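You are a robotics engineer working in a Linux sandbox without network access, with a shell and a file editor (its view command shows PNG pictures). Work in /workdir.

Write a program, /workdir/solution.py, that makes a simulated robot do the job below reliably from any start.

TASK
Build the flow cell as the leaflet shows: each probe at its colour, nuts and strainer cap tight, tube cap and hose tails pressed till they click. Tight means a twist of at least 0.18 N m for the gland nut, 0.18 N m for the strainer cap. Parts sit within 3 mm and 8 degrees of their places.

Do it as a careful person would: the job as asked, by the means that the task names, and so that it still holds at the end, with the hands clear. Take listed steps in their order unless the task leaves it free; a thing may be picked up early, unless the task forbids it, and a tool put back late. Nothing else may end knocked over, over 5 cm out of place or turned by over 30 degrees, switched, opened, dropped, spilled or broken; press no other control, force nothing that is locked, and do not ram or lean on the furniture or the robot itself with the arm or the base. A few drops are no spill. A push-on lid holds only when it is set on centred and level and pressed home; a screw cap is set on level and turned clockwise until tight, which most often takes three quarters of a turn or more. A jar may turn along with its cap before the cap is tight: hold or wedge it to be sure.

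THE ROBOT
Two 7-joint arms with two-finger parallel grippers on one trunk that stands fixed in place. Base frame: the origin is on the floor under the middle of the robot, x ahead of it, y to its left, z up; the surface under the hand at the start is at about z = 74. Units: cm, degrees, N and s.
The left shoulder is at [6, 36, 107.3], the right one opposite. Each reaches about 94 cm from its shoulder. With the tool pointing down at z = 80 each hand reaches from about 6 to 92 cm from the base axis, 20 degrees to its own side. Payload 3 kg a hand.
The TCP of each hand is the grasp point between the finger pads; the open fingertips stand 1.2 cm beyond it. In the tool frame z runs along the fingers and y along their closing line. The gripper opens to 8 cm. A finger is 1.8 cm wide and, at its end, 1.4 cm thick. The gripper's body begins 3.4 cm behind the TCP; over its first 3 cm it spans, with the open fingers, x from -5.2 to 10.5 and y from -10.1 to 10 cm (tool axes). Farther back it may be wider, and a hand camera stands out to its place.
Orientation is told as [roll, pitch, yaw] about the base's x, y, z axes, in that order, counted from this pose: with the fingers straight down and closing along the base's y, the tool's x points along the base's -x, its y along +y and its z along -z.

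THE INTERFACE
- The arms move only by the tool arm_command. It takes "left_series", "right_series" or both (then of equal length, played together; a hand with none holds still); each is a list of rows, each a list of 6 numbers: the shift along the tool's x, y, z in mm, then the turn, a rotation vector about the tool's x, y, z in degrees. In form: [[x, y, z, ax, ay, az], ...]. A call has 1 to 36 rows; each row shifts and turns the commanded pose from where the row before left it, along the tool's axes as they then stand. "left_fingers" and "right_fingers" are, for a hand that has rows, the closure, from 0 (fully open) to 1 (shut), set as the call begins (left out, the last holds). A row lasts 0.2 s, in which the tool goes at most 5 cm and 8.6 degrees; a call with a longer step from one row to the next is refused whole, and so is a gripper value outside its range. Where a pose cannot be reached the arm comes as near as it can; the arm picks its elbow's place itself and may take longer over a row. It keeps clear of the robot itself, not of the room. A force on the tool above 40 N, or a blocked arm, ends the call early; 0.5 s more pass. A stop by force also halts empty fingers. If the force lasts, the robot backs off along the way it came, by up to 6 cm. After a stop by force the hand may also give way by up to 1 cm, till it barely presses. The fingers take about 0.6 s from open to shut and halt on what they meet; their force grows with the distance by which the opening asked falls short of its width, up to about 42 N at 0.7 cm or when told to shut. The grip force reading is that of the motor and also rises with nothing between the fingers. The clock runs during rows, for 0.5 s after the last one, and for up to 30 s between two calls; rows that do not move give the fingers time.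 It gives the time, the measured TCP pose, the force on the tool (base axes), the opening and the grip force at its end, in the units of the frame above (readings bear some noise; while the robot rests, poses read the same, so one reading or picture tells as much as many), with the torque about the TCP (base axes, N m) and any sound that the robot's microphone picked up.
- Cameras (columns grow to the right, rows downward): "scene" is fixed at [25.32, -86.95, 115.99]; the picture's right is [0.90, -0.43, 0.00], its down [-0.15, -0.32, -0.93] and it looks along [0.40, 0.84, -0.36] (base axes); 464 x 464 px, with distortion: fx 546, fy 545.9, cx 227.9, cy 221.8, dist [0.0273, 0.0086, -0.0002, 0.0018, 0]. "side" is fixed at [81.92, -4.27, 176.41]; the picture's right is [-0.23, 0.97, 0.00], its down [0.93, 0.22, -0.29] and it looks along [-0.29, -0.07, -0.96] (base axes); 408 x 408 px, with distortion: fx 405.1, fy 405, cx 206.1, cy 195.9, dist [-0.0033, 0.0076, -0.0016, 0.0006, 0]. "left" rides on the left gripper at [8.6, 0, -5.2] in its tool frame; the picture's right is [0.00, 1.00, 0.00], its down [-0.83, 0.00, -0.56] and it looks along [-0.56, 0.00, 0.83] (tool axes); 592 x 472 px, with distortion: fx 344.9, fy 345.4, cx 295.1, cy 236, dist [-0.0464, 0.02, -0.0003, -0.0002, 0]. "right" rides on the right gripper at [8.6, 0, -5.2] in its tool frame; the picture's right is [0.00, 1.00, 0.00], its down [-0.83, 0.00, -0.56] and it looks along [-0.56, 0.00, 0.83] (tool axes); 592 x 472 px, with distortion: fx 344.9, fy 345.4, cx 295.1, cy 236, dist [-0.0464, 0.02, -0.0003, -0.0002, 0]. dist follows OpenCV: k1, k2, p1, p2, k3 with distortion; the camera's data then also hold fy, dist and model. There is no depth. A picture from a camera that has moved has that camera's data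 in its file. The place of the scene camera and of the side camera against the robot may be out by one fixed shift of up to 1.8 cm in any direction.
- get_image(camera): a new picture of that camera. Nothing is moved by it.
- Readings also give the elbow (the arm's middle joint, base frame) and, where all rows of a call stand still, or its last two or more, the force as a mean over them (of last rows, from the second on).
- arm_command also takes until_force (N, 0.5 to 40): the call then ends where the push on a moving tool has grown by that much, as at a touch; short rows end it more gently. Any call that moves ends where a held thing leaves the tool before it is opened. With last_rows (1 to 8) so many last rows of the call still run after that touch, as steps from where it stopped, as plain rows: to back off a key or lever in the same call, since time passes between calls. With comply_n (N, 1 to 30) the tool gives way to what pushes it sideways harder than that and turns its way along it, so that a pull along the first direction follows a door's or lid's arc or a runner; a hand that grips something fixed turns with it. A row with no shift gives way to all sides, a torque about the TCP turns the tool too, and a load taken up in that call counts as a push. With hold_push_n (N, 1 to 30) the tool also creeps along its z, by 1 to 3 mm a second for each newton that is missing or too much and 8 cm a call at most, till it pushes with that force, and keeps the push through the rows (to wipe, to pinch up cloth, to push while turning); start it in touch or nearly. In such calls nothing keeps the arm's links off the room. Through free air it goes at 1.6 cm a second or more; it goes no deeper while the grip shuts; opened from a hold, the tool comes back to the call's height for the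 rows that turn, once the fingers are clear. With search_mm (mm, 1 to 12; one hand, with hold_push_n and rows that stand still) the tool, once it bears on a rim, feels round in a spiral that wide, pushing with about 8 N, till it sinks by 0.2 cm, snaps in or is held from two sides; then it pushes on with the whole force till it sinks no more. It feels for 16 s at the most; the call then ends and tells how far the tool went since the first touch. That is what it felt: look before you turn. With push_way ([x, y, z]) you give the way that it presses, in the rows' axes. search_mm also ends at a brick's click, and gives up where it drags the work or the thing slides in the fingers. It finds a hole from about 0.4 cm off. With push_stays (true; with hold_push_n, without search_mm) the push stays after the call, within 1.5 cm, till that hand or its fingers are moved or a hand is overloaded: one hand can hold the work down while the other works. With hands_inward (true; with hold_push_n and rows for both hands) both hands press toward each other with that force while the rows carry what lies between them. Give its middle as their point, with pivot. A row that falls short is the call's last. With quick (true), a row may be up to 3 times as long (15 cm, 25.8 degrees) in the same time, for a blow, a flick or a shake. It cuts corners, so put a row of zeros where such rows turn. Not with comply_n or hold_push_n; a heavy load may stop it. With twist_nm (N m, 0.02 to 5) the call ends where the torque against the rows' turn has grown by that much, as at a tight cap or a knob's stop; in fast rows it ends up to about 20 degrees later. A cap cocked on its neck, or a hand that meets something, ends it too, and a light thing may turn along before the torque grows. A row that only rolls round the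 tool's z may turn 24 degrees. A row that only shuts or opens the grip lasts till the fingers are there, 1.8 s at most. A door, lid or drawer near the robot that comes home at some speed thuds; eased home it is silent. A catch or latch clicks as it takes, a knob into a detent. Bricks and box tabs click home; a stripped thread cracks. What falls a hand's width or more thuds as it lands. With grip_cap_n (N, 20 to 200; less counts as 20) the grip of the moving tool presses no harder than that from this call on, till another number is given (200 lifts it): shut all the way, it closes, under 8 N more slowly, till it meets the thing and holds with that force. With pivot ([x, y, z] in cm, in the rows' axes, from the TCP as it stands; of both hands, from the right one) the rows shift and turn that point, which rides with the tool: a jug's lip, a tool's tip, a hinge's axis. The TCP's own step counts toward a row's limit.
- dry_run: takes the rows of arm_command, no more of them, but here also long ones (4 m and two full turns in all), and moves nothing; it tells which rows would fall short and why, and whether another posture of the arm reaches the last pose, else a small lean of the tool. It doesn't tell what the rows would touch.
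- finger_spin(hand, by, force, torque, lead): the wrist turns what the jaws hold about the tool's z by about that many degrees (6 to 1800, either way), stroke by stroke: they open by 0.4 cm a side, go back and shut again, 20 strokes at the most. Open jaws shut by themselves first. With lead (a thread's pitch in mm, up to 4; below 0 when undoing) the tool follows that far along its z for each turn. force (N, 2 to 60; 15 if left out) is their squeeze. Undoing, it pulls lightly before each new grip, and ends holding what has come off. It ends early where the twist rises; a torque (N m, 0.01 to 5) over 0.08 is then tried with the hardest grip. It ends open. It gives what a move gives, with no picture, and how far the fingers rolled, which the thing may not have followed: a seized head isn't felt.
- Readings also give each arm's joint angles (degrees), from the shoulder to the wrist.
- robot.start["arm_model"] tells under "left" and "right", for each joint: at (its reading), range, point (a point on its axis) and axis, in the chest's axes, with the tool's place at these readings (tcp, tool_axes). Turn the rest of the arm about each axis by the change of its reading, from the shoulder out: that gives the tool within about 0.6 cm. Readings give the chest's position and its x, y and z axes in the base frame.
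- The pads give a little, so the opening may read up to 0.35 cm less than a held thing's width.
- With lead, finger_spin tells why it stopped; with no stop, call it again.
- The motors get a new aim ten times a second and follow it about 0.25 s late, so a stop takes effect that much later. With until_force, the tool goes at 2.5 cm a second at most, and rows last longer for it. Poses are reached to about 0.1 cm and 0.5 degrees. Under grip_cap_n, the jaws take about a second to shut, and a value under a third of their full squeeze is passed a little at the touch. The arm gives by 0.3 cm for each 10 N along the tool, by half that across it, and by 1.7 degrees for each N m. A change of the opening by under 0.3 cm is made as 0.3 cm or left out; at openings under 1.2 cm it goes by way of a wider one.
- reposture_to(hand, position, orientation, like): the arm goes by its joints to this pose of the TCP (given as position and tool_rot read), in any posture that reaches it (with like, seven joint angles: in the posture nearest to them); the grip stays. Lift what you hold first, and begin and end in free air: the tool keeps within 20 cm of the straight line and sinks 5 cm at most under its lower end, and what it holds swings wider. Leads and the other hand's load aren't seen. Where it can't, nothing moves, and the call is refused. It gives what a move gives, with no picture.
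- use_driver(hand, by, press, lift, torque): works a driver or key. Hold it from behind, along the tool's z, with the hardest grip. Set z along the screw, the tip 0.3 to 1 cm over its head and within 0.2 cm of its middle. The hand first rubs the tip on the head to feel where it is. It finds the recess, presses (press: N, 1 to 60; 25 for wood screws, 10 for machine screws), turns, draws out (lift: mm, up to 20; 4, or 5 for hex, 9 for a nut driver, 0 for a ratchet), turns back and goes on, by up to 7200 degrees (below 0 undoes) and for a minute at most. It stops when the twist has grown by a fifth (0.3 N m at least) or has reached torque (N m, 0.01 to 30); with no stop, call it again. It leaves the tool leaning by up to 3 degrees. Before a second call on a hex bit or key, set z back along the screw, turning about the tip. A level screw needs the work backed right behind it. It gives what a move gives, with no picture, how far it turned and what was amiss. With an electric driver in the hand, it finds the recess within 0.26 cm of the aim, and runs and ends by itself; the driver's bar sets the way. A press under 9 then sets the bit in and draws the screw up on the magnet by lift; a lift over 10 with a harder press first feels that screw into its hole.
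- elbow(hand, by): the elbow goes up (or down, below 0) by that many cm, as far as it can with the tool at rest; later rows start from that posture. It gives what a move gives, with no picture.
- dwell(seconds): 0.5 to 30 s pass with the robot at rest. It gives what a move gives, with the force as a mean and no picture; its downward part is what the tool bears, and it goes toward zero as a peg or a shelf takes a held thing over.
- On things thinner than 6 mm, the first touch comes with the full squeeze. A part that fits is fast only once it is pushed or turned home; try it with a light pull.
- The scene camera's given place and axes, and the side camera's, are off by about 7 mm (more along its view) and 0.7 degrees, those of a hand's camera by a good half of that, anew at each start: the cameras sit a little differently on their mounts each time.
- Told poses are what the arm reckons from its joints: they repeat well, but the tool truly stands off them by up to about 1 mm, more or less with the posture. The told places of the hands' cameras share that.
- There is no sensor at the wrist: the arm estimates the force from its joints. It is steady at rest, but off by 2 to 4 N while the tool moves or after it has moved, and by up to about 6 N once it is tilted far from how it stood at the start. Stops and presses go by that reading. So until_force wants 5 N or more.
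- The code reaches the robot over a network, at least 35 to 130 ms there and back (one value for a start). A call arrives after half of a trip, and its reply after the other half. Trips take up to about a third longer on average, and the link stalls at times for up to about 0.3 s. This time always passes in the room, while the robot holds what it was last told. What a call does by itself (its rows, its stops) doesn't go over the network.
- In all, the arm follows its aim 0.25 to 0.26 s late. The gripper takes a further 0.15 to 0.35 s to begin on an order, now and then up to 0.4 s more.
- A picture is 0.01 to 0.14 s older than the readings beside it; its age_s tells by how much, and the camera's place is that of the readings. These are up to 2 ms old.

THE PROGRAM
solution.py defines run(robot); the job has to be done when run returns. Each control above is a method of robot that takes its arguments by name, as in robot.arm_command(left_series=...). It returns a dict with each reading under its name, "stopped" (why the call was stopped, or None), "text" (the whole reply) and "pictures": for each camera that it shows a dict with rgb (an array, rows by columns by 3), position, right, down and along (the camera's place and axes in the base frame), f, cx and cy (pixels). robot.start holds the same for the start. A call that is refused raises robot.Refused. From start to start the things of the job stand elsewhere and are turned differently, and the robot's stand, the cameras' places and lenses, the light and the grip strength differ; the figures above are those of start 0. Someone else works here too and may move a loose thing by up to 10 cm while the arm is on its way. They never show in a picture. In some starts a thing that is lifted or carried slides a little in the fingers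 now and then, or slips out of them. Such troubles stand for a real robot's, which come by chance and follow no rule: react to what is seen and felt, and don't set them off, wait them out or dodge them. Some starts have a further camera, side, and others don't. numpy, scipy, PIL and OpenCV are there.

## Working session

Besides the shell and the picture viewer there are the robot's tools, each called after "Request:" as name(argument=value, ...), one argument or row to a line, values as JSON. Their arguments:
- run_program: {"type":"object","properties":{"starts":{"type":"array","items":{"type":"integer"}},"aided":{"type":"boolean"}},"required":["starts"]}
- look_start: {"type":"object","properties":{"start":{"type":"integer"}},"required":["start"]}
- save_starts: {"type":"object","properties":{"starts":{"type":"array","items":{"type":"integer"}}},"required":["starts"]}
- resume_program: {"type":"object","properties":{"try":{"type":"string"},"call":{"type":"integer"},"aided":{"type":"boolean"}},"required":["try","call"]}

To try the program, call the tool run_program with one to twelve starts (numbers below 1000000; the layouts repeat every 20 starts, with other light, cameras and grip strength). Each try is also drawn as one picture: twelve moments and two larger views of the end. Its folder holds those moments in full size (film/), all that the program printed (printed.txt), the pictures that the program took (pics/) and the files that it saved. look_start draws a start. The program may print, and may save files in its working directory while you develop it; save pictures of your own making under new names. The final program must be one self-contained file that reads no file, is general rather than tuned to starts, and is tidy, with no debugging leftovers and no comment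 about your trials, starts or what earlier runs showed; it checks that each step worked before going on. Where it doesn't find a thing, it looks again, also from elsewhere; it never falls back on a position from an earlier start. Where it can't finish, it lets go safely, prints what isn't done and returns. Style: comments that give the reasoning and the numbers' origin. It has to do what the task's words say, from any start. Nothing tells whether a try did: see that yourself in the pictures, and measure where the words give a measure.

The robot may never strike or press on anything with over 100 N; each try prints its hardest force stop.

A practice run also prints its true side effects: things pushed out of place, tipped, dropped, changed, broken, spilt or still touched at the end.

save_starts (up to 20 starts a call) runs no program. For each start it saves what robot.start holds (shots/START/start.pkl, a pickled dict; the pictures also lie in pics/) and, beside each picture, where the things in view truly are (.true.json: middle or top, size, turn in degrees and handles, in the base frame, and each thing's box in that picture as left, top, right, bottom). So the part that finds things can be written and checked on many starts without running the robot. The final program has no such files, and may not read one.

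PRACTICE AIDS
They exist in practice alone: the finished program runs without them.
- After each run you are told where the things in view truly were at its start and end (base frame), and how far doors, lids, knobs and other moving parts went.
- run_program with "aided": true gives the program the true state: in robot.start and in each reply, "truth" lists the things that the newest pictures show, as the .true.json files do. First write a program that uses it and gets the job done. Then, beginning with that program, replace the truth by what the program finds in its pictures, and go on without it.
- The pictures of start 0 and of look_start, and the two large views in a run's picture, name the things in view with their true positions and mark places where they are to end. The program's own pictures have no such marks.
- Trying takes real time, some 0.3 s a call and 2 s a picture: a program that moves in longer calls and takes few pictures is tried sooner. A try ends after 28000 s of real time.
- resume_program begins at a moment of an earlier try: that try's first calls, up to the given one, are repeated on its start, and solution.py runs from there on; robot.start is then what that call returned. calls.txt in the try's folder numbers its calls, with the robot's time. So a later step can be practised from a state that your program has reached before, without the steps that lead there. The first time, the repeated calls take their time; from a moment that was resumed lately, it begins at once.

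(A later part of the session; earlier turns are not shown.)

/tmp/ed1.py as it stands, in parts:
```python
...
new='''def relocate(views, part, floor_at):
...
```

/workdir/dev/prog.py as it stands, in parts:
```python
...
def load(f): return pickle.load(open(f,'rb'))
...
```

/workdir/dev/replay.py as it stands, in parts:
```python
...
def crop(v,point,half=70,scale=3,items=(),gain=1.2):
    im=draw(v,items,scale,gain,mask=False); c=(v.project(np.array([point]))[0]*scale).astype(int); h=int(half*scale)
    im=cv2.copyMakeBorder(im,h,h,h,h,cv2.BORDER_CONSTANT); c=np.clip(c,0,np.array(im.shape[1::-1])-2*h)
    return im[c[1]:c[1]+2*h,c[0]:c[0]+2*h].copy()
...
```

Request:
run_program(
  starts=[262,265,268,269,271,274,275,276],
  aided=false,
)

```text
start 262: the program ran to its end; ended at 834 s after 533 calls; force stops 0; side effects: none; picture: runs/023_start262/film.png
truly, at the start (base frame, cm): flow cell block middle [57.7, -5.6, 76.9], turned 171.0 degrees; probe seal middle [56.4, 19.1, 75.3], turned -65.0 degrees; acidity probe middle [67.2, 22.0, 78.9], turned -89.0 degrees; probe seal middle [56.4, 36.4, 74.8], turned 155.0 degrees; oxygen probe middle [67.3, 15.0, 78.9], turned -89.0 degrees; probe seal middle [51.3, 19.0, 75.3], turned 88.0 degrees; conductivity probe middle [67.1, 29.0, 78.9], turned -89.0 degrees; strainer screen middle [68.9, -35.1, 77.2], turned 12.0 degrees; sight tube middle [68.3, -39.3, 79.3], turned -86.0 degrees; meter float middle [57.3, -38.7, 75.4], turned -111.0 degrees; gland nut middle [61.7, 31.5, 75.8], turned -73.0 degrees; gland nut middle [60.6, 21.9, 75.8], turned -89.0 degrees; gland nut middle [62.0, 16.8, 75.8], turned -18.0 degrees; strainer cap middle [60.0, -33.1, 76.1], turned -50.0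 degrees; tube cap middle [60.5, -44.7, 75.2], turned -163.0 degrees; hose tail middle [55.0, -24.5, 74.9], turned -85.0 degrees
truly, at the end (base frame, cm): flow cell block middle [57.7, -5.6, 76.9], turned 171.0 degrees; probe seal middle [63.5, -7.5, 79.9], turned -110.0 degrees; acidity probe middle [63.5, -7.5, 80.9], turned -119.0 degrees; probe seal middle [51.7, -5.6, 79.9], turned 164.0 degrees; oxygen probe middle [57.5, -6.5, 80.9], turned -114.0 degrees; probe seal middle [57.5, -6.5, 79.9], turned 64.0 degrees; conductivity probe middle [51.6, -5.5, 80.9], turned -119.0 degrees; strainer screen middle [69.4, -8.4, 78.5], turned 3.0 degrees; sight tube middle [45.6, -4.6, 80.6], turned -43.0 degrees; meter float middle [45.7, -4.6, 79.3], turned -38.0 degrees; gland nut middle [63.5, -7.5, 80.2], turned -134.0 degrees; gland nut middle [57.5, -6.5, 80.2], turned -135.0 degrees; gland nut middle [51.6, -5.6, 80.2], turned -52.0 degrees; strainer cap middle [69.4, -8.5, 80.0], turned -51.0 degrees; tube cap middle [45.6, -4.6, 85.2], turned -118.0 degrees; hose tail middle [70.2, -3.5, 78.2], turned -135.0 degrees
The flow cell is built.

start 265: the program ran to its end; ended at 839 s after 545 calls; force stops 0; side effects: none; picture: runs/023_start265/film.png
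truly, at the start (base frame, cm): flow cell block middle [57.0, -4.6, 76.9], turned 32.0 degrees; probe seal middle [50.0, 24.2, 74.8], turned 25.0 degrees; acidity probe middle [68.1, 28.0, 78.9], turned -90.0 degrees; probe seal middle [73.2, 27.8, 74.8], turned 40.0 degrees; oxygen probe middle [68.1, 21.0, 78.9], turned -90.0 degrees; probe seal middle [73.2, 15.9, 74.8], turned -91.0 degrees; conductivity probe middle [68.1, 35.0, 78.9], turned -90.0 degrees; strainer screen middle [66.5, -40.5, 77.2], turned -137.0 degrees; sight tube middle [65.6, -32.2, 79.3], turned -88.0 degrees; meter float middle [60.6, -43.4, 75.4], turned 179.0 degrees; gland nut middle [53.5, 43.3, 75.3], turned -46.0 degrees; gland nut middle [61.5, 30.0, 75.8], turned -172.0 degrees; gland nut middle [63.6, 21.3, 75.8], turned 134.0 degrees; strainer cap middle [59.8, -24.6, 76.1], turned -129.0 degrees; tube cap middle [59.1, -36.0, 75.2], turned -88.0 degrees; hose tail middle [52.1, -22.8, 75.4], turned -57.0 degrees
truly, at the end (base frame, cm): flow cell block middle [57.0, -4.6, 76.9], turned 32.0 degrees; probe seal middle [56.5, -3.8, 79.9], turned 3.0 degrees; acidity probe middle [51.4, -7.0, 80.9], turned -119.0 degrees; probe seal middle [61.6, -0.6, 79.9], turned -36.0 degrees; oxygen probe middle [56.5, -3.8, 80.9], turned -119.0 degrees; probe seal middle [51.4, -7.0, 79.9], turned -135.0 degrees; conductivity probe middle [61.5, -0.6, 80.9], turned -127.0 degrees; strainer screen middle [46.4, -10.3, 78.5], turned -108.0 degrees; sight tube middle [66.6, 2.6, 80.6], turned -51.0 degrees; meter float middle [66.7, 2.7, 79.3], turned -144.0 degrees; gland nut middle [61.5, -0.6, 80.2], turned -113.0 degrees; gland nut middle [51.4, -7.0, 80.2], turned 137.0 degrees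; gland nut middle [56.5, -3.8, 80.2], turned 96.0 degrees; strainer cap middle [46.4, -10.2, 80.0], turned -81.0 degrees; tube cap middle [66.6, 2.6, 85.2], turned -67.0 degrees; hose tail middle [69.3, -1.6, 78.2], turned 108.0 degrees
The flow cell is built.

start 268: the program ran to its end; ended at 858 s after 545 calls; force stops 0; side effects: none; picture: runs/023_start268/film.png
truly, at the start (base frame, cm): flow cell block middle [59.5, -4.6, 76.9], turned -143.0 degrees; probe seal middle [56.7, 28.1, 75.3], turned 74.0 degrees; acidity probe middle [67.5, 22.7, 78.9], turned -93.0 degrees; probe seal middle [51.8, 27.3, 75.3], turned 137.0 degrees; oxygen probe middle [67.2, 15.7, 78.9], turned -93.0 degrees; probe seal middle [56.2, 31.8, 75.3], turned 40.0 degrees; conductivity probe middle [67.9, 29.7, 78.9], turned -93.0 degrees; strainer screen middle [69.1, -32.8, 77.2], turned 81.0 degrees; sight tube middle [66.3, -36.7, 79.3], turned -97.0 degrees; meter float middle [51.0, -31.5, 75.4], turned -74.0 degrees; gland nut middle [61.3, 30.1, 75.8], turned -93.0 degrees; gland nut middle [60.9, 23.1, 75.8], turned -93.0 degrees; gland nut middle [59.3, 13.1, 75.8], turned 25.0 degrees; strainer cap middle [60.9, -29.0, 76.1], turned -17.0 degrees; tube cap middle [57.6, -40.2, 75.2], turned -131.0 degrees; hose tail middle [52.5, -23.8, 75.5], turned -45.0 degrees
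truly, at the end (base frame, cm): flow cell block middle [59.5, -4.6, 76.9], turned -143.0 degrees; probe seal middle [64.9, -1.8, 79.9], turned 44.0 degrees; acidity probe middle [64.9, -1.9, 80.9], turned -123.0 degrees; oxygen probe middle [60.1, -5.5, 80.9], turned -117.0 degrees; probe seal middle [55.3, -9.1, 79.9], turned 2.0 degrees; conductivity probe middle [55.3, -9.0, 80.9], turned -132.0 degrees; strainer screen middle [69.7, 1.8, 78.5], turned 110.0 degrees; sight tube middle [50.5, -12.7, 80.6], turned -69.0 degrees; meter float middle [50.6, -12.7, 79.3], turned -66.0 degrees; gland nut middle [60.1, -5.4, 80.2], turned -145.0 degrees; gland nut middle [55.3, -9.0, 80.2], turned -142.0 degrees; gland nut middle [64.9, -1.8, 80.2], turned -8.0 degrees; strainer cap middle [69.7, 1.8, 80.0], turned 11.0 degrees; tube cap middle [50.5, -12.7, 85.2], turned -98.0 degrees; hose tail middle [66.7, 5.8, 78.2], turned -28.0 degrees; hose tail middle [47.5, -8.6, 78.2], turned 34.0 degrees
The flow cell is built.

start 269: the program ran to its end; ended at 867 s after 547 calls; force stops 0; side effects: none; picture: runs/023_start269/film.png
truly, at the start (base frame, cm): flow cell block middle [58.0, 7.6, 76.9], turned 50.0 degrees; probe seal middle [61.7, 25.0, 74.8], turned -96.0 degrees; acidity probe middle [68.1, 38.0, 78.9], turned -90.0 degrees; probe seal middle [73.4, 26.7, 74.8], turned 72.0 degrees; oxygen probe middle [68.1, 31.0, 78.9], turned -90.0 degrees; probe seal middle [55.8, 37.3, 75.3], turned 146.0 degrees; conductivity probe middle [68.1, 45.0, 78.9], turned -90.0 degrees; strainer screen middle [61.4, -16.4, 77.2], turned 28.0 degrees; sight tube middle [70.0, -24.5, 79.3], turned -81.0 degrees; meter float middle [64.8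, -26.4, 75.4], turned 178.0 degrees; gland nut middle [63.8, 43.1, 75.8], turned 86.0 degrees; gland nut middle [63.6, 36.0, 75.8], turned -155.0 degrees; gland nut middle [61.5, 31.0, 75.8], turned -90.0 degrees; strainer cap middle [60.4, -21.1, 76.1], turned -161.0 degrees; tube cap middle [65.1, -30.8, 75.2], turned 40.0 degrees; hose tail middle [53.7, -18.3, 75.4], turned 26.0 degrees
truly, at the end (base frame, cm): flow cell block middle [57.9, 7.6, 76.9], turned 50.0 degrees; probe seal middle [61.1, 12.8, 79.9], turned -52.0 degrees; acidity probe middle [53.3, 3.7, 80.9], turned -138.0 degrees; probe seal middle [57.2, 8.3, 79.9], turned 32.0 degrees; oxygen probe middle [57.2, 8.3, 80.9], turned -114.0 degrees; probe seal middle [53.3, 3.7, 79.9], turned 100.0 degrees; conductivity probe middle [61.1, 12.8, 80.9], turned -122.0 degrees; strainer screen middle [49.4, -0.8, 78.5], turned -2.0 degrees; sight tube middle [65.0, 17.5, 80.6], turned -51.0 degrees; meter float middle [65.0, 17.4, 79.3], turned 176.0 degrees; gland nut middle [53.3, 3.7, 80.2], turned 21.0 degrees; gland nut middle [61.1, 12.9, 80.2], turned 178.0 degrees; gland nut middle [57.2, 8.3, 80.2], turned -80.0 degrees; strainer cap middle [49.4, -0.8, 80.0], turned 158.0 degrees; tube cap middle [65.0, 17.5, 85.2], turned 40.0 degrees; hose tail middle [68.8, 14.2, 78.2], turned -153.0 degrees
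The flow cell is built.

start 271: the program ran to its end; ended at 933 s after 583 calls; force stops 0; side effects: none; picture: runs/023_start271/film.png
truly, at the start (base frame, cm): flow cell block middle [53.8, -6.8, 76.9], turned -108.0 degrees; probe seal middle [73.4, 10.1, 74.8], turned -60.0 degrees; acidity probe middle [68.1, 23.0, 78.9], turned -90.0 degrees; probe seal middle [50.3, 36.2, 74.8], turned -130.0 degrees; oxygen probe middle [68.1, 16.0, 78.9], turned -90.0 degrees; probe seal middle [70.8, 19.3, 75.3], turned 102.0 degrees; conductivity probe middle [68.1, 30.0, 78.9], turned -90.0 degrees; strainer screen middle [67.0, -43.7, 77.2], turned 64.0 degrees; sight tube middle [68.1, -37.0, 79.3], turned -90.0 degrees; meter float middle [73.4, -24.5, 74.9], turned -56.0 degrees; gland nut middle [56.7, 32.3, 75.8], turned -4.0 degrees; gland nut middle [58.6, 22.3, 75.8], turned 123.0 degrees; gland nut middle [59.7, 15.0, 75.8], turned -169.0 degrees; strainer cap middle [65.9, -30.4, 76.1], turned 156.0 degrees; tube cap middle [61.5, -45.3, 75.2], turned -74.0 degrees; hose tail middle [54.0, -28.4, 75.4], turned 131.0 degrees
truly, at the end (base frame, cm): flow cell block middle [53.8, -6.8, 76.9], turned -108.0 degrees; probe seal middle [56.6, -1.3, 79.9], turned -105.0 degrees; acidity probe middle [56.6, -1.3, 80.9], turned -119.0 degrees; probe seal middle [54.7, -7.1, 79.9], turned -160.0 degrees; oxygen probe middle [54.7, -7.1, 80.9], turned -115.0 degrees; probe seal middle [52.8, -12.8, 79.9], turned 28.0 degrees; conductivity probe middle [52.8, -12.8, 80.9], turned -129.0 degrees; strainer screen middle [58.4, 4.3, 78.5], turned 71.0 degrees; sight tube middle [51.0, -18.5, 80.6], turned -67.0 degrees; meter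 float middle [50.9, -18.4, 79.3], turned -55.0 degrees; gland nut middle [52.8, -12.8, 80.2], turned -61.0 degrees; gland nut middle [56.6, -1.4, 80.2], turned 85.0 degrees; gland nut middle [54.7, -7.1, 80.2], turned 157.0 degrees; strainer cap middle [58.5, 4.3, 80.0], turned 132.0 degrees; tube cap middle [51.0, -18.5, 85.2], turned -81.0 degrees; hose tail middle [53.7, 5.9, 78.2], turned 149.0 degrees
At the nut at probe port 3: the nut slipped out of the left hand
The flow cell is built.

start 274: the program ran to its end; ended at 908 s after 550 calls; force stops 0; side effects: none; picture: runs/023_start274/film.png
truly, at the start (base frame, cm): flow cell block middle [61.1, -5.9, 76.9], turned -133.0 degrees; probe seal middle [49.8, 27.1, 74.8], turned -175.0 degrees; acidity probe middle [69.5, 23.2, 78.9], turned -88.0 degrees; probe seal middle [57.9, 30.5, 75.3], turned -94.0 degrees; oxygen probe middle [69.7, 16.2, 78.9], turned -88.0 degrees; probe seal middle [51.6, 17.2, 74.8], turned 83.0 degrees; conductivity probe middle [69.4, 30.2, 78.9], turned -88.0 degrees; strainer screen middle [68.6, -42.8, 77.2], turned 98.0 degrees; sight tube middle [67.8, -38.9, 79.3], turned -104.0 degrees; meter float middle [70.5, -35.9, 75.4], turned 149.0 degrees; gland nut middle [63.4, 31.3, 75.8], turned 101.0 degrees; gland nut middle [62.9, 23.1, 75.8], turned -88.0 degrees; gland nut middle [63.1, 16.1, 75.8], turned -88.0 degrees; strainer cap middle [58.8, -34.8, 76.1], turned 127.0 degrees; tube cap middle [63.1, -43.2, 75.2], turned 150.0 degrees; hose tail middle [50.0, -23.9, 74.9], turned -82.0 degrees
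truly, at the end (base frame, cm): flow cell block middle [61.1, -5.9, 76.9], turned -133.0 degrees; probe seal middle [61.9, -6.6, 79.9], turned 145.0 degrees; acidity probe middle [66.0, -2.2, 80.9], turned -103.0 degrees; probe seal middle [66.0, -2.2, 79.9], turned -134.0 degrees; oxygen probe middle [61.9, -6.6, 80.9], turned -113.0 degrees; probe seal middle [57.8, -11.0, 79.9], turned 72.0 degrees; conductivity probe middle [57.8, -11.0, 80.9], turned -127.0 degrees; strainer screen middle [70.1, 2.2, 78.5], turned 91.0 degrees; sight tube middle [53.7, -15.3, 80.6], turned -74.0 degrees; meter float middle [53.7, -15.4, 79.3], turned 154.0 degrees; gland nut middle [57.8, -10.9, 80.2], turned 44.0 degrees; gland nut middle [66.0, -2.2, 80.2], turned -122.0 degrees; gland nut middle [61.9, -6.6, 80.2], turned -132.0 degrees; strainer cap middle [70.1, 2.2, 80.0], turned 130.0 degrees; tube cap middle [53.7, -15.3, 85.2], turned -158.0 degrees; hose tail middle [66.4, 5.6, 78.2], turned 137.0 degrees
At the tube cap at the sight port: the fingers shut to 0.0 cm, but the tube cap is 2.7 wide
The flow cell is built.

start 275: the program ran to its end; ended at 901 s after 542 calls; force stops 0; side effects: none; picture: runs/023_start275/film.png
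truly, at the start (base frame, cm): flow cell block middle [65.6, -1.4, 76.9], turned -24.0 degrees; probe seal middle [64.9, 45.3, 74.8], turned -13.0 degrees; acidity probe middle [74.8, 28.7, 78.9], turned -93.0 degrees; probe seal middle [58.8, 21.4, 75.3], turned 80.0 degrees; oxygen probe middle [74.5, 21.7, 78.9], turned -93.0 degrees; probe seal middle [56.9, 31.8, 74.8], turned -92.0 degrees; conductivity probe middle [75.2, 35.7, 78.9], turned -93.0 degrees; strainer screen middle [58.5, -22.4, 76.7], turned -168.0 degrees; sight tube middle [75.0, -31.6, 79.3], turned -103.0 degrees; meter float middle [76.7, -21.9, 75.4], turned 21.0 degrees; gland nut middle [69.4, 35.1, 75.8], turned 102.0 degrees; gland nut middle [68.3, 29.0, 75.8], turned -93.0 degrees; gland nut middle [67.9, 22.0, 75.8], turned -93.0 degrees; strainer cap middle [68.9, -24.3, 76.1], turned -31.0 degrees; tube cap middle [64.2, -30.2, 75.2], turned 143.0 degrees; hose tail middle [63.8, -21.8, 76.7], turned -103.0 degrees
truly, at the end (base frame, cm): flow cell block middle [65.6, -1.4, 76.9], turned -24.0 degrees; probe seal middle [60.5, 2.0, 79.9], turned -55.0 degrees; acidity probe middle [60.6, 2.0, 80.9], turned -117.0 degrees; probe seal middle [66.1, -0.4, 79.9], turned 70.0 degrees; oxygen probe middle [66.1, -0.4, 80.9], turned -110.0 degrees; probe seal middle [71.5, -2.9, 79.9], turned -117.0 degrees; conductivity probe middle [71.5, -2.9, 80.9], turned -116.0 degrees; strainer screen middle [55.1, 4.5, 78.5], turned 170.0 degrees; sight tube middle [77.0, -5.4, 80.6], turned -82.0 degrees; meter float middle [77.0, -5.4, 79.3], turned 40.0 degrees; gland nut middle [66.0, -0.4, 80.2], turned 33.0 degrees; gland nut middle [71.5, -2.9, 80.2], turned -128.0 degrees;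 gland nut middle [60.5, 2.0, 80.2], turned -144.0 degrees; strainer cap middle [55.1, 4.5, 80.0], turned -36.0 degrees; tube cap middle [77.0, -5.4, 85.2], turned -142.0 degrees; hose tail middle [53.0, -0.1, 78.2], turned -75.0 degrees
The flow cell is built.

start 276: the program ran to its end; ended at 927 s after 559 calls; force stops 0; side effects: none; picture: runs/023_start276/film.png
truly, at the start (base frame, cm): flow cell block middle [59.8, 3.7, 76.9], turned -173.0 degrees; probe seal middle [70.5, 43.8, 75.3], turned -56.0 degrees; acidity probe middle [68.1, 33.0, 78.9], turned -90.0 degrees; probe seal middle [73.4, 32.0, 74.8], turned 147.0 degrees; oxygen probe middle [68.1, 26.0, 78.9], turned -90.0 degrees; probe seal middle [49.8, 40.8, 74.8], turned 112.0 degrees; conductivity probe middle [68.1, 40.0, 78.9], turned -90.0 degrees; strainer screen middle [56.6, -25.4, 77.2], turned 27.0 degrees; sight tube middle [66.7, -27.8, 79.3], turned -91.0 degrees; meter float middle [53.2, -38.5, 75.4], turned 180.0 degrees; gland nut middle [62.8, 39.6, 75.8], turned -74.0 degrees; gland nut middle [63.5, 33.3, 75.8], turned 28.0 degrees; gland nut middle [61.2, 24.5, 75.8], turned 35.0 degrees; strainer cap middle [61.5, -24.7, 76.1], turned -119.0 degrees; tube cap middle [64.5, -36.5, 75.2], turned 100.0 degrees; hose tail middle [58.3, -13.8, 74.9], turned -86.0 degrees
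truly, at the end (base frame, cm): flow cell block middle [59.8, 3.7, 76.9], turned -173.0 degrees; probe seal middle [59.9, 2.7, 79.9], turned -132.0 degrees; acidity probe middle [65.9, 3.4, 80.9], turned -112.0 degrees; probe seal middle [54.0, 2.0, 79.9], turned 71.0 degrees; oxygen probe middle [59.9, 2.7, 80.9], turned -108.0 degrees; probe seal middle [65.9, 3.4, 79.9], turned 68.0 degrees; conductivity probe middle [53.9, 2.0, 80.9], turned -137.0 degrees; strainer screen middle [71.9, 4.1, 78.5], turned 82.0 degrees; sight tube middle [48.0, 1.3, 80.6], turned -64.0 degrees; meter float middle [47.9, 1.3, 79.3], turned -138.0 degrees; gland nut middle [65.8, 3.4, 80.2], turned -120.0 degrees; gland nut middle [53.9, 2.0, 80.2], turned -33.0 degrees; gland nut middle [59.9, 2.7, 80.2], turned -4.0 degrees; strainer cap middle [71.8, 4.1, 80.0], turned 147.0 degrees; tube cap middle [48.0, 1.3, 85.2], turned 98.0 degrees; hose tail middle [47.4, 6.3, 78.2], turned 122.0 degrees
At the nut at probe port 3: the nut is no longer where it was
The flow cell is built.
```

```bash
cd /workdir; ls runs/023_start262 runs/023_start262/film; ls runs/023_start262/pics | tail -12; python3 -c "
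from PIL import Image
print(Image.open('runs/023_start262/film.png').size)"; tail -12 runs/023_start262/calls.txt
```

```text
runs/023_start262:
calls.txt
film
film.png
pics
printed.txt
solution.py

runs/023_start262/film:
00_0s.png
01_23s.png
02_74s.png
03_131s.png
04_164s.png
05_207s.png
06_275s.png
07_344s.png
08_430s.png
09_530s.png
10_691s.png
11_834s.png
547_right.json
547_right.png
551_left.json
551_left.png
560_left.json
560_left.png
564_left.json
564_left.png
566_left.json
566_left.png
569_left.json
569_left.png
(1280, 1000)
522 820.0 s arm_command
523 820.0 s get_image
524 822.3 s arm_command
525 823.3 s arm_command
526 824.2 s arm_command
527 825.2 s arm_command
528 826.1 s arm_command
529 827.1 s arm_command
530 828.2 s arm_command
531 829.6 s arm_command
532 830.4 s arm_command
533 834.0 s arm_command
```

View /workdir/runs/023_start262/film.png

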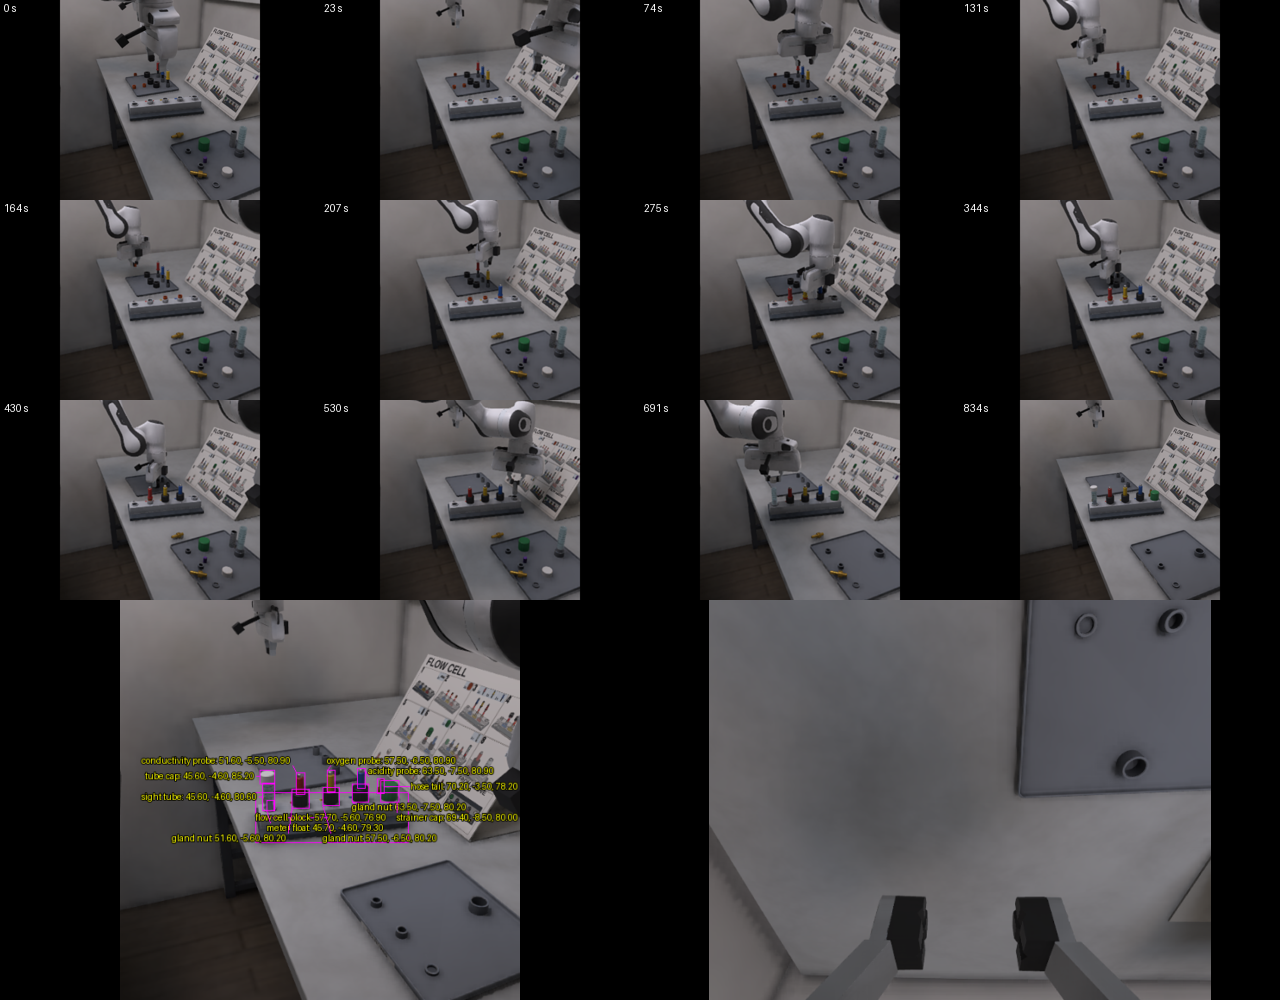

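```bash
cd /workdir; cat > dev/ends.py <<'E'
import sys,glob,os
from PIL import Image,ImageDraw,ImageOps
run=sys.argv[1]
dirs=sorted(glob.glob(f'runs/{run}_start*'))
for part in range(0,len(dirs),4):
    ds=dirs[part:part+4]
    sheet=Image.new('RGB',(464+2*520,415*len(ds)))
    for i,d in enumerate(ds):
        f=sorted(glob.glob(d+'/film/*.png'))[-1]
        im=Image.open(f).convert('RGB'); w,h=im.size
        im=ImageOps.autocontrast(im.crop((int(w*.2),int(h*.25),w,int(h*.97))).resize((464,415),Image.LANCZOS),cutoff=.2,preserve_tone=True)
        sheet.paste(im,(0,415*i))
        p=sorted(glob.glob(d+'/pics/*.png'),key=lambda s:int(os.path.basename(s).split('_')[0]))
        for k,q in enumerate((p[-3],p[-1])):
            sheet.paste(ImageOps.autocontrast(Image.open(q).convert('RGB').resize((520,415)),cutoff=.2,preserve_tone=True),(464+520*k,415*i))
        ImageDraw.Draw(sheet).text((5,415*i+5),d,fill=(255,255,0))
    sheet.save(f'v/ends_{run}_{part//4}.png')
E
python3 dev/ends.py 023; ls v | grep ends_023
```

```text
ends_023_0.png
ends_023_1.png
```

View /workdir/v/ends_023_0.png

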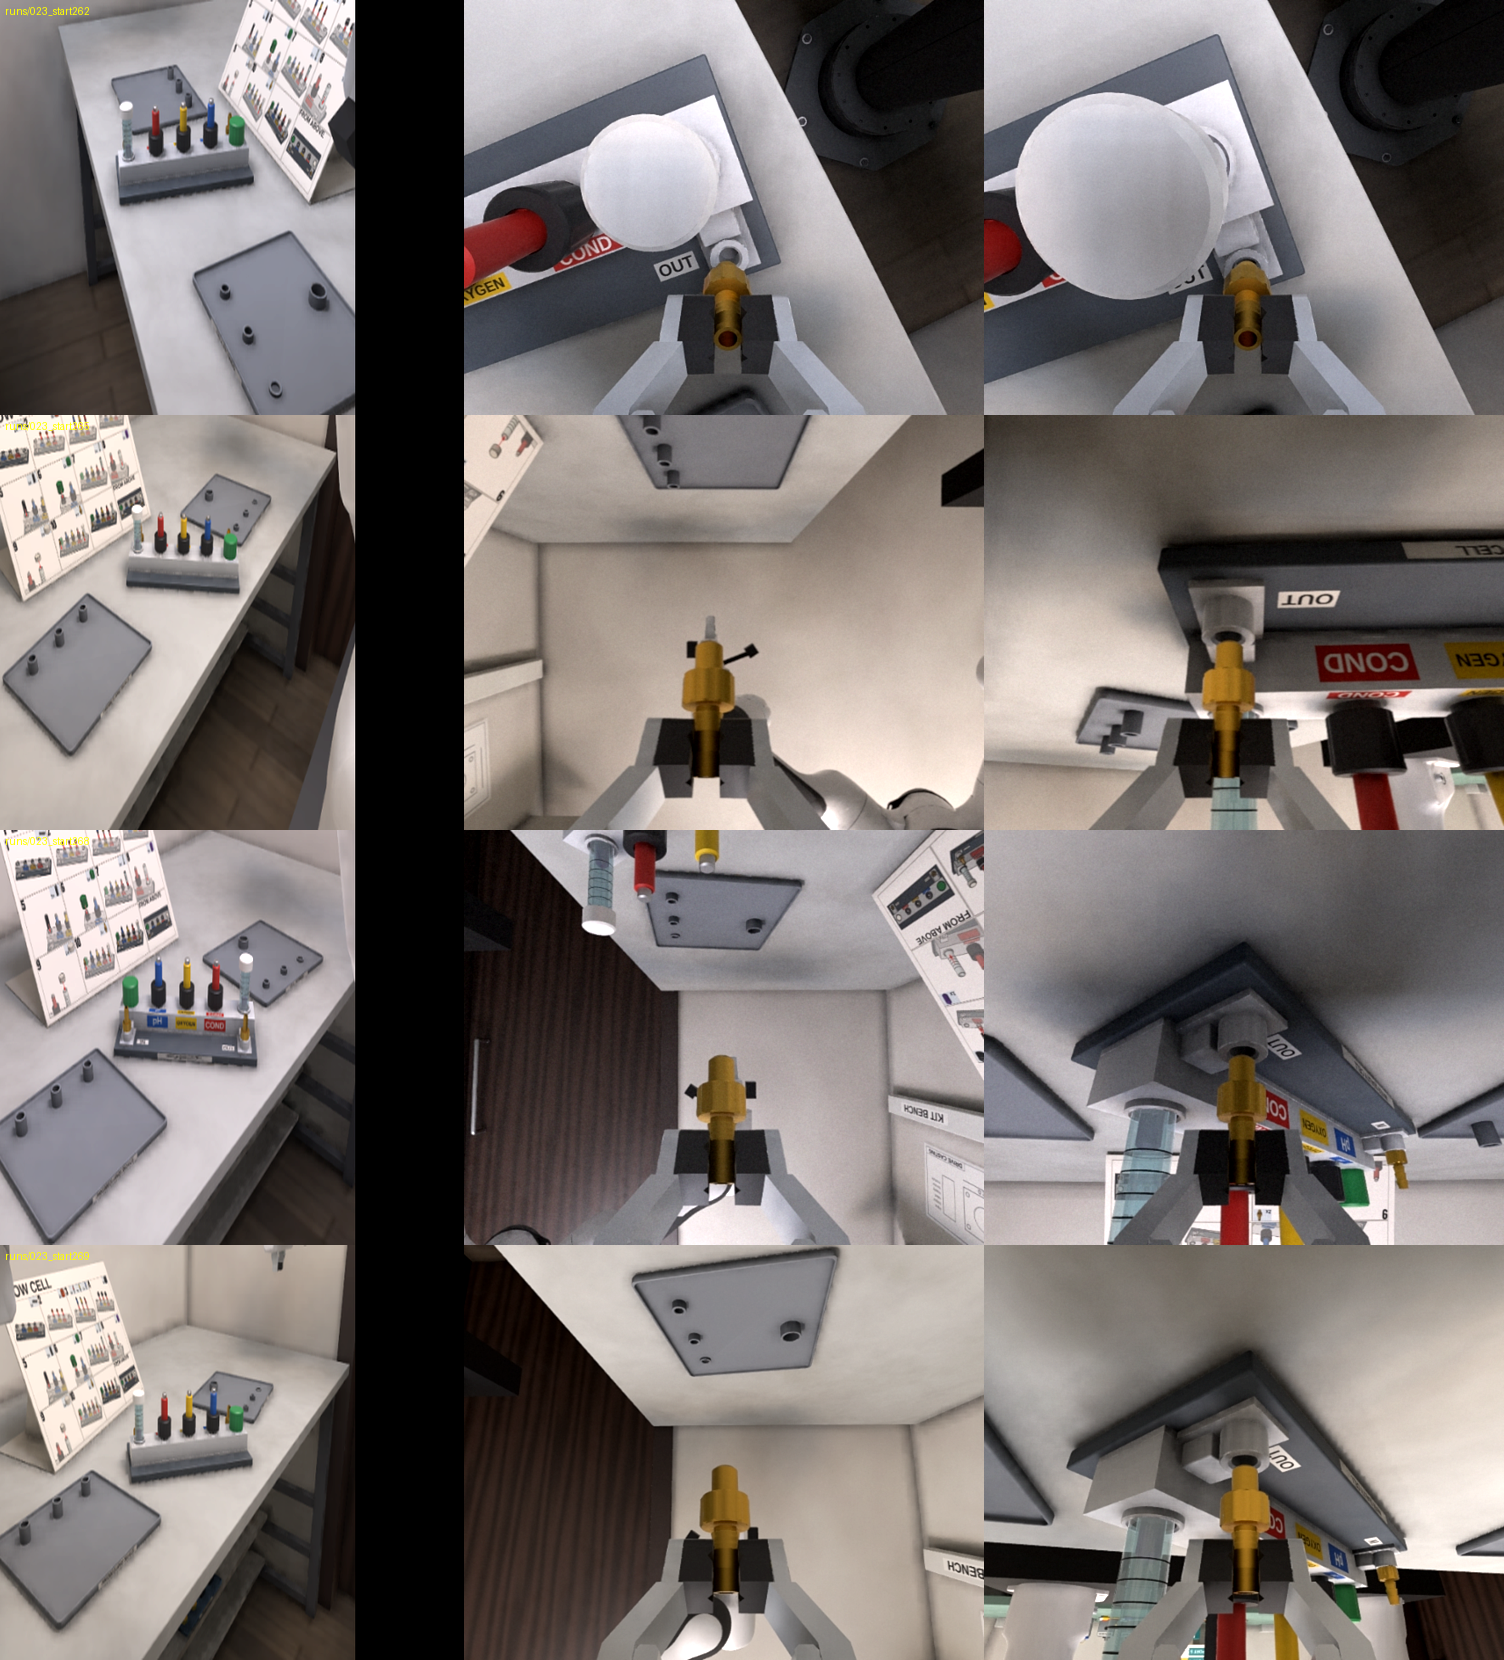

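View /workdir/v/ends_023_1.png

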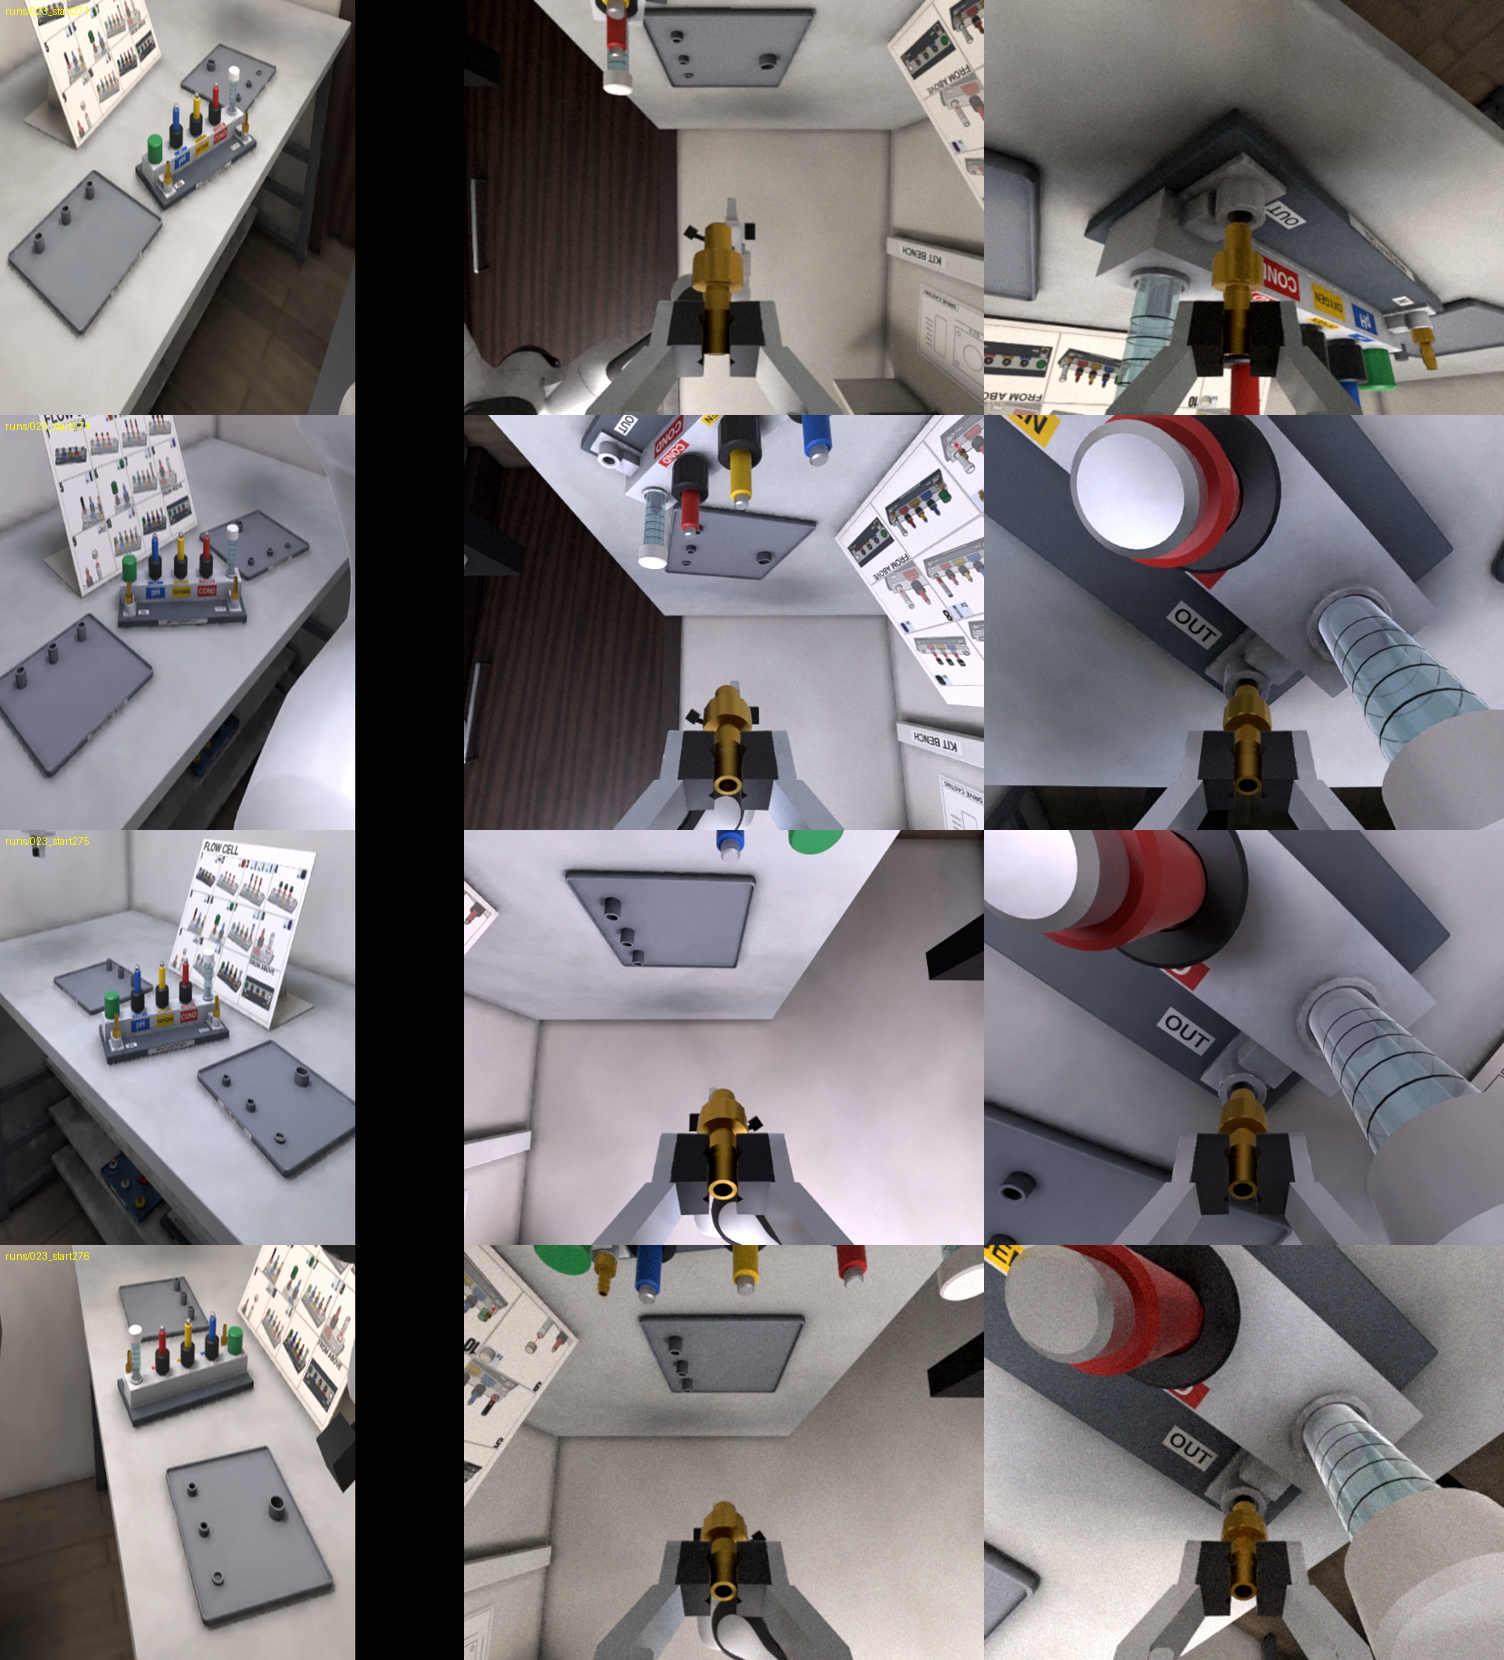

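```bash
cd /workdir; cmp solution.py final_023.py && echo same; python3 - <<'E'
import json,glob,os
d='runs/023_start274/pics'
for p in sorted(glob.glob(d+'/*.json'),key=lambda s:int(os.path.basename(s).split('_')[0])):
    n=int(os.path.basename(p).split('_')[0])
    if 400<n<520:
        j=json.load(open(p)); print(os.path.basename(p),[round(x,1) for x in j['position']])
E
```

```text
same
401_right.json [76.8, 7.7, 91.5]
430_right.json [77.9, 6.1, 92.5]
434_right.json [59.5, -41.1, 93.3]
440_right.json [59.5, -41.1, 93.4]
442_right.json [47.6, -21.5, 95.0]
444_right.json [47.6, -21.6, 92.8]
448_right.json [47.6, -21.6, 94.2]
452_right.json [62.3, -38.2, 86.9]
458_right.json [62.6, -39.4, 86.9]
461_right.json [47.5, -21.6, 95.0]
463_right.json [47.6, -21.5, 93.1]
469_right.json [53.9, -15.5, 98.3]
472_right.json [54.9, -45.5, 86.5]
480_right.json [65.1, -35.5, 101.8]
482_right.json [56.3, -39.2, 101.8]
484_right.json [59.2, -50.1, 101.8]
487_right.json [56.0, -36.9, 86.3]
493_right.json [56.1, -38.1, 86.4]
496_right.json [47.5, -21.5, 94.5]
498_right.json [47.6, -21.6, 92.4]
511_left.json [39.6, -25.3, 83.6]
517_left.json [40.0, -25.3, 84.7]
```

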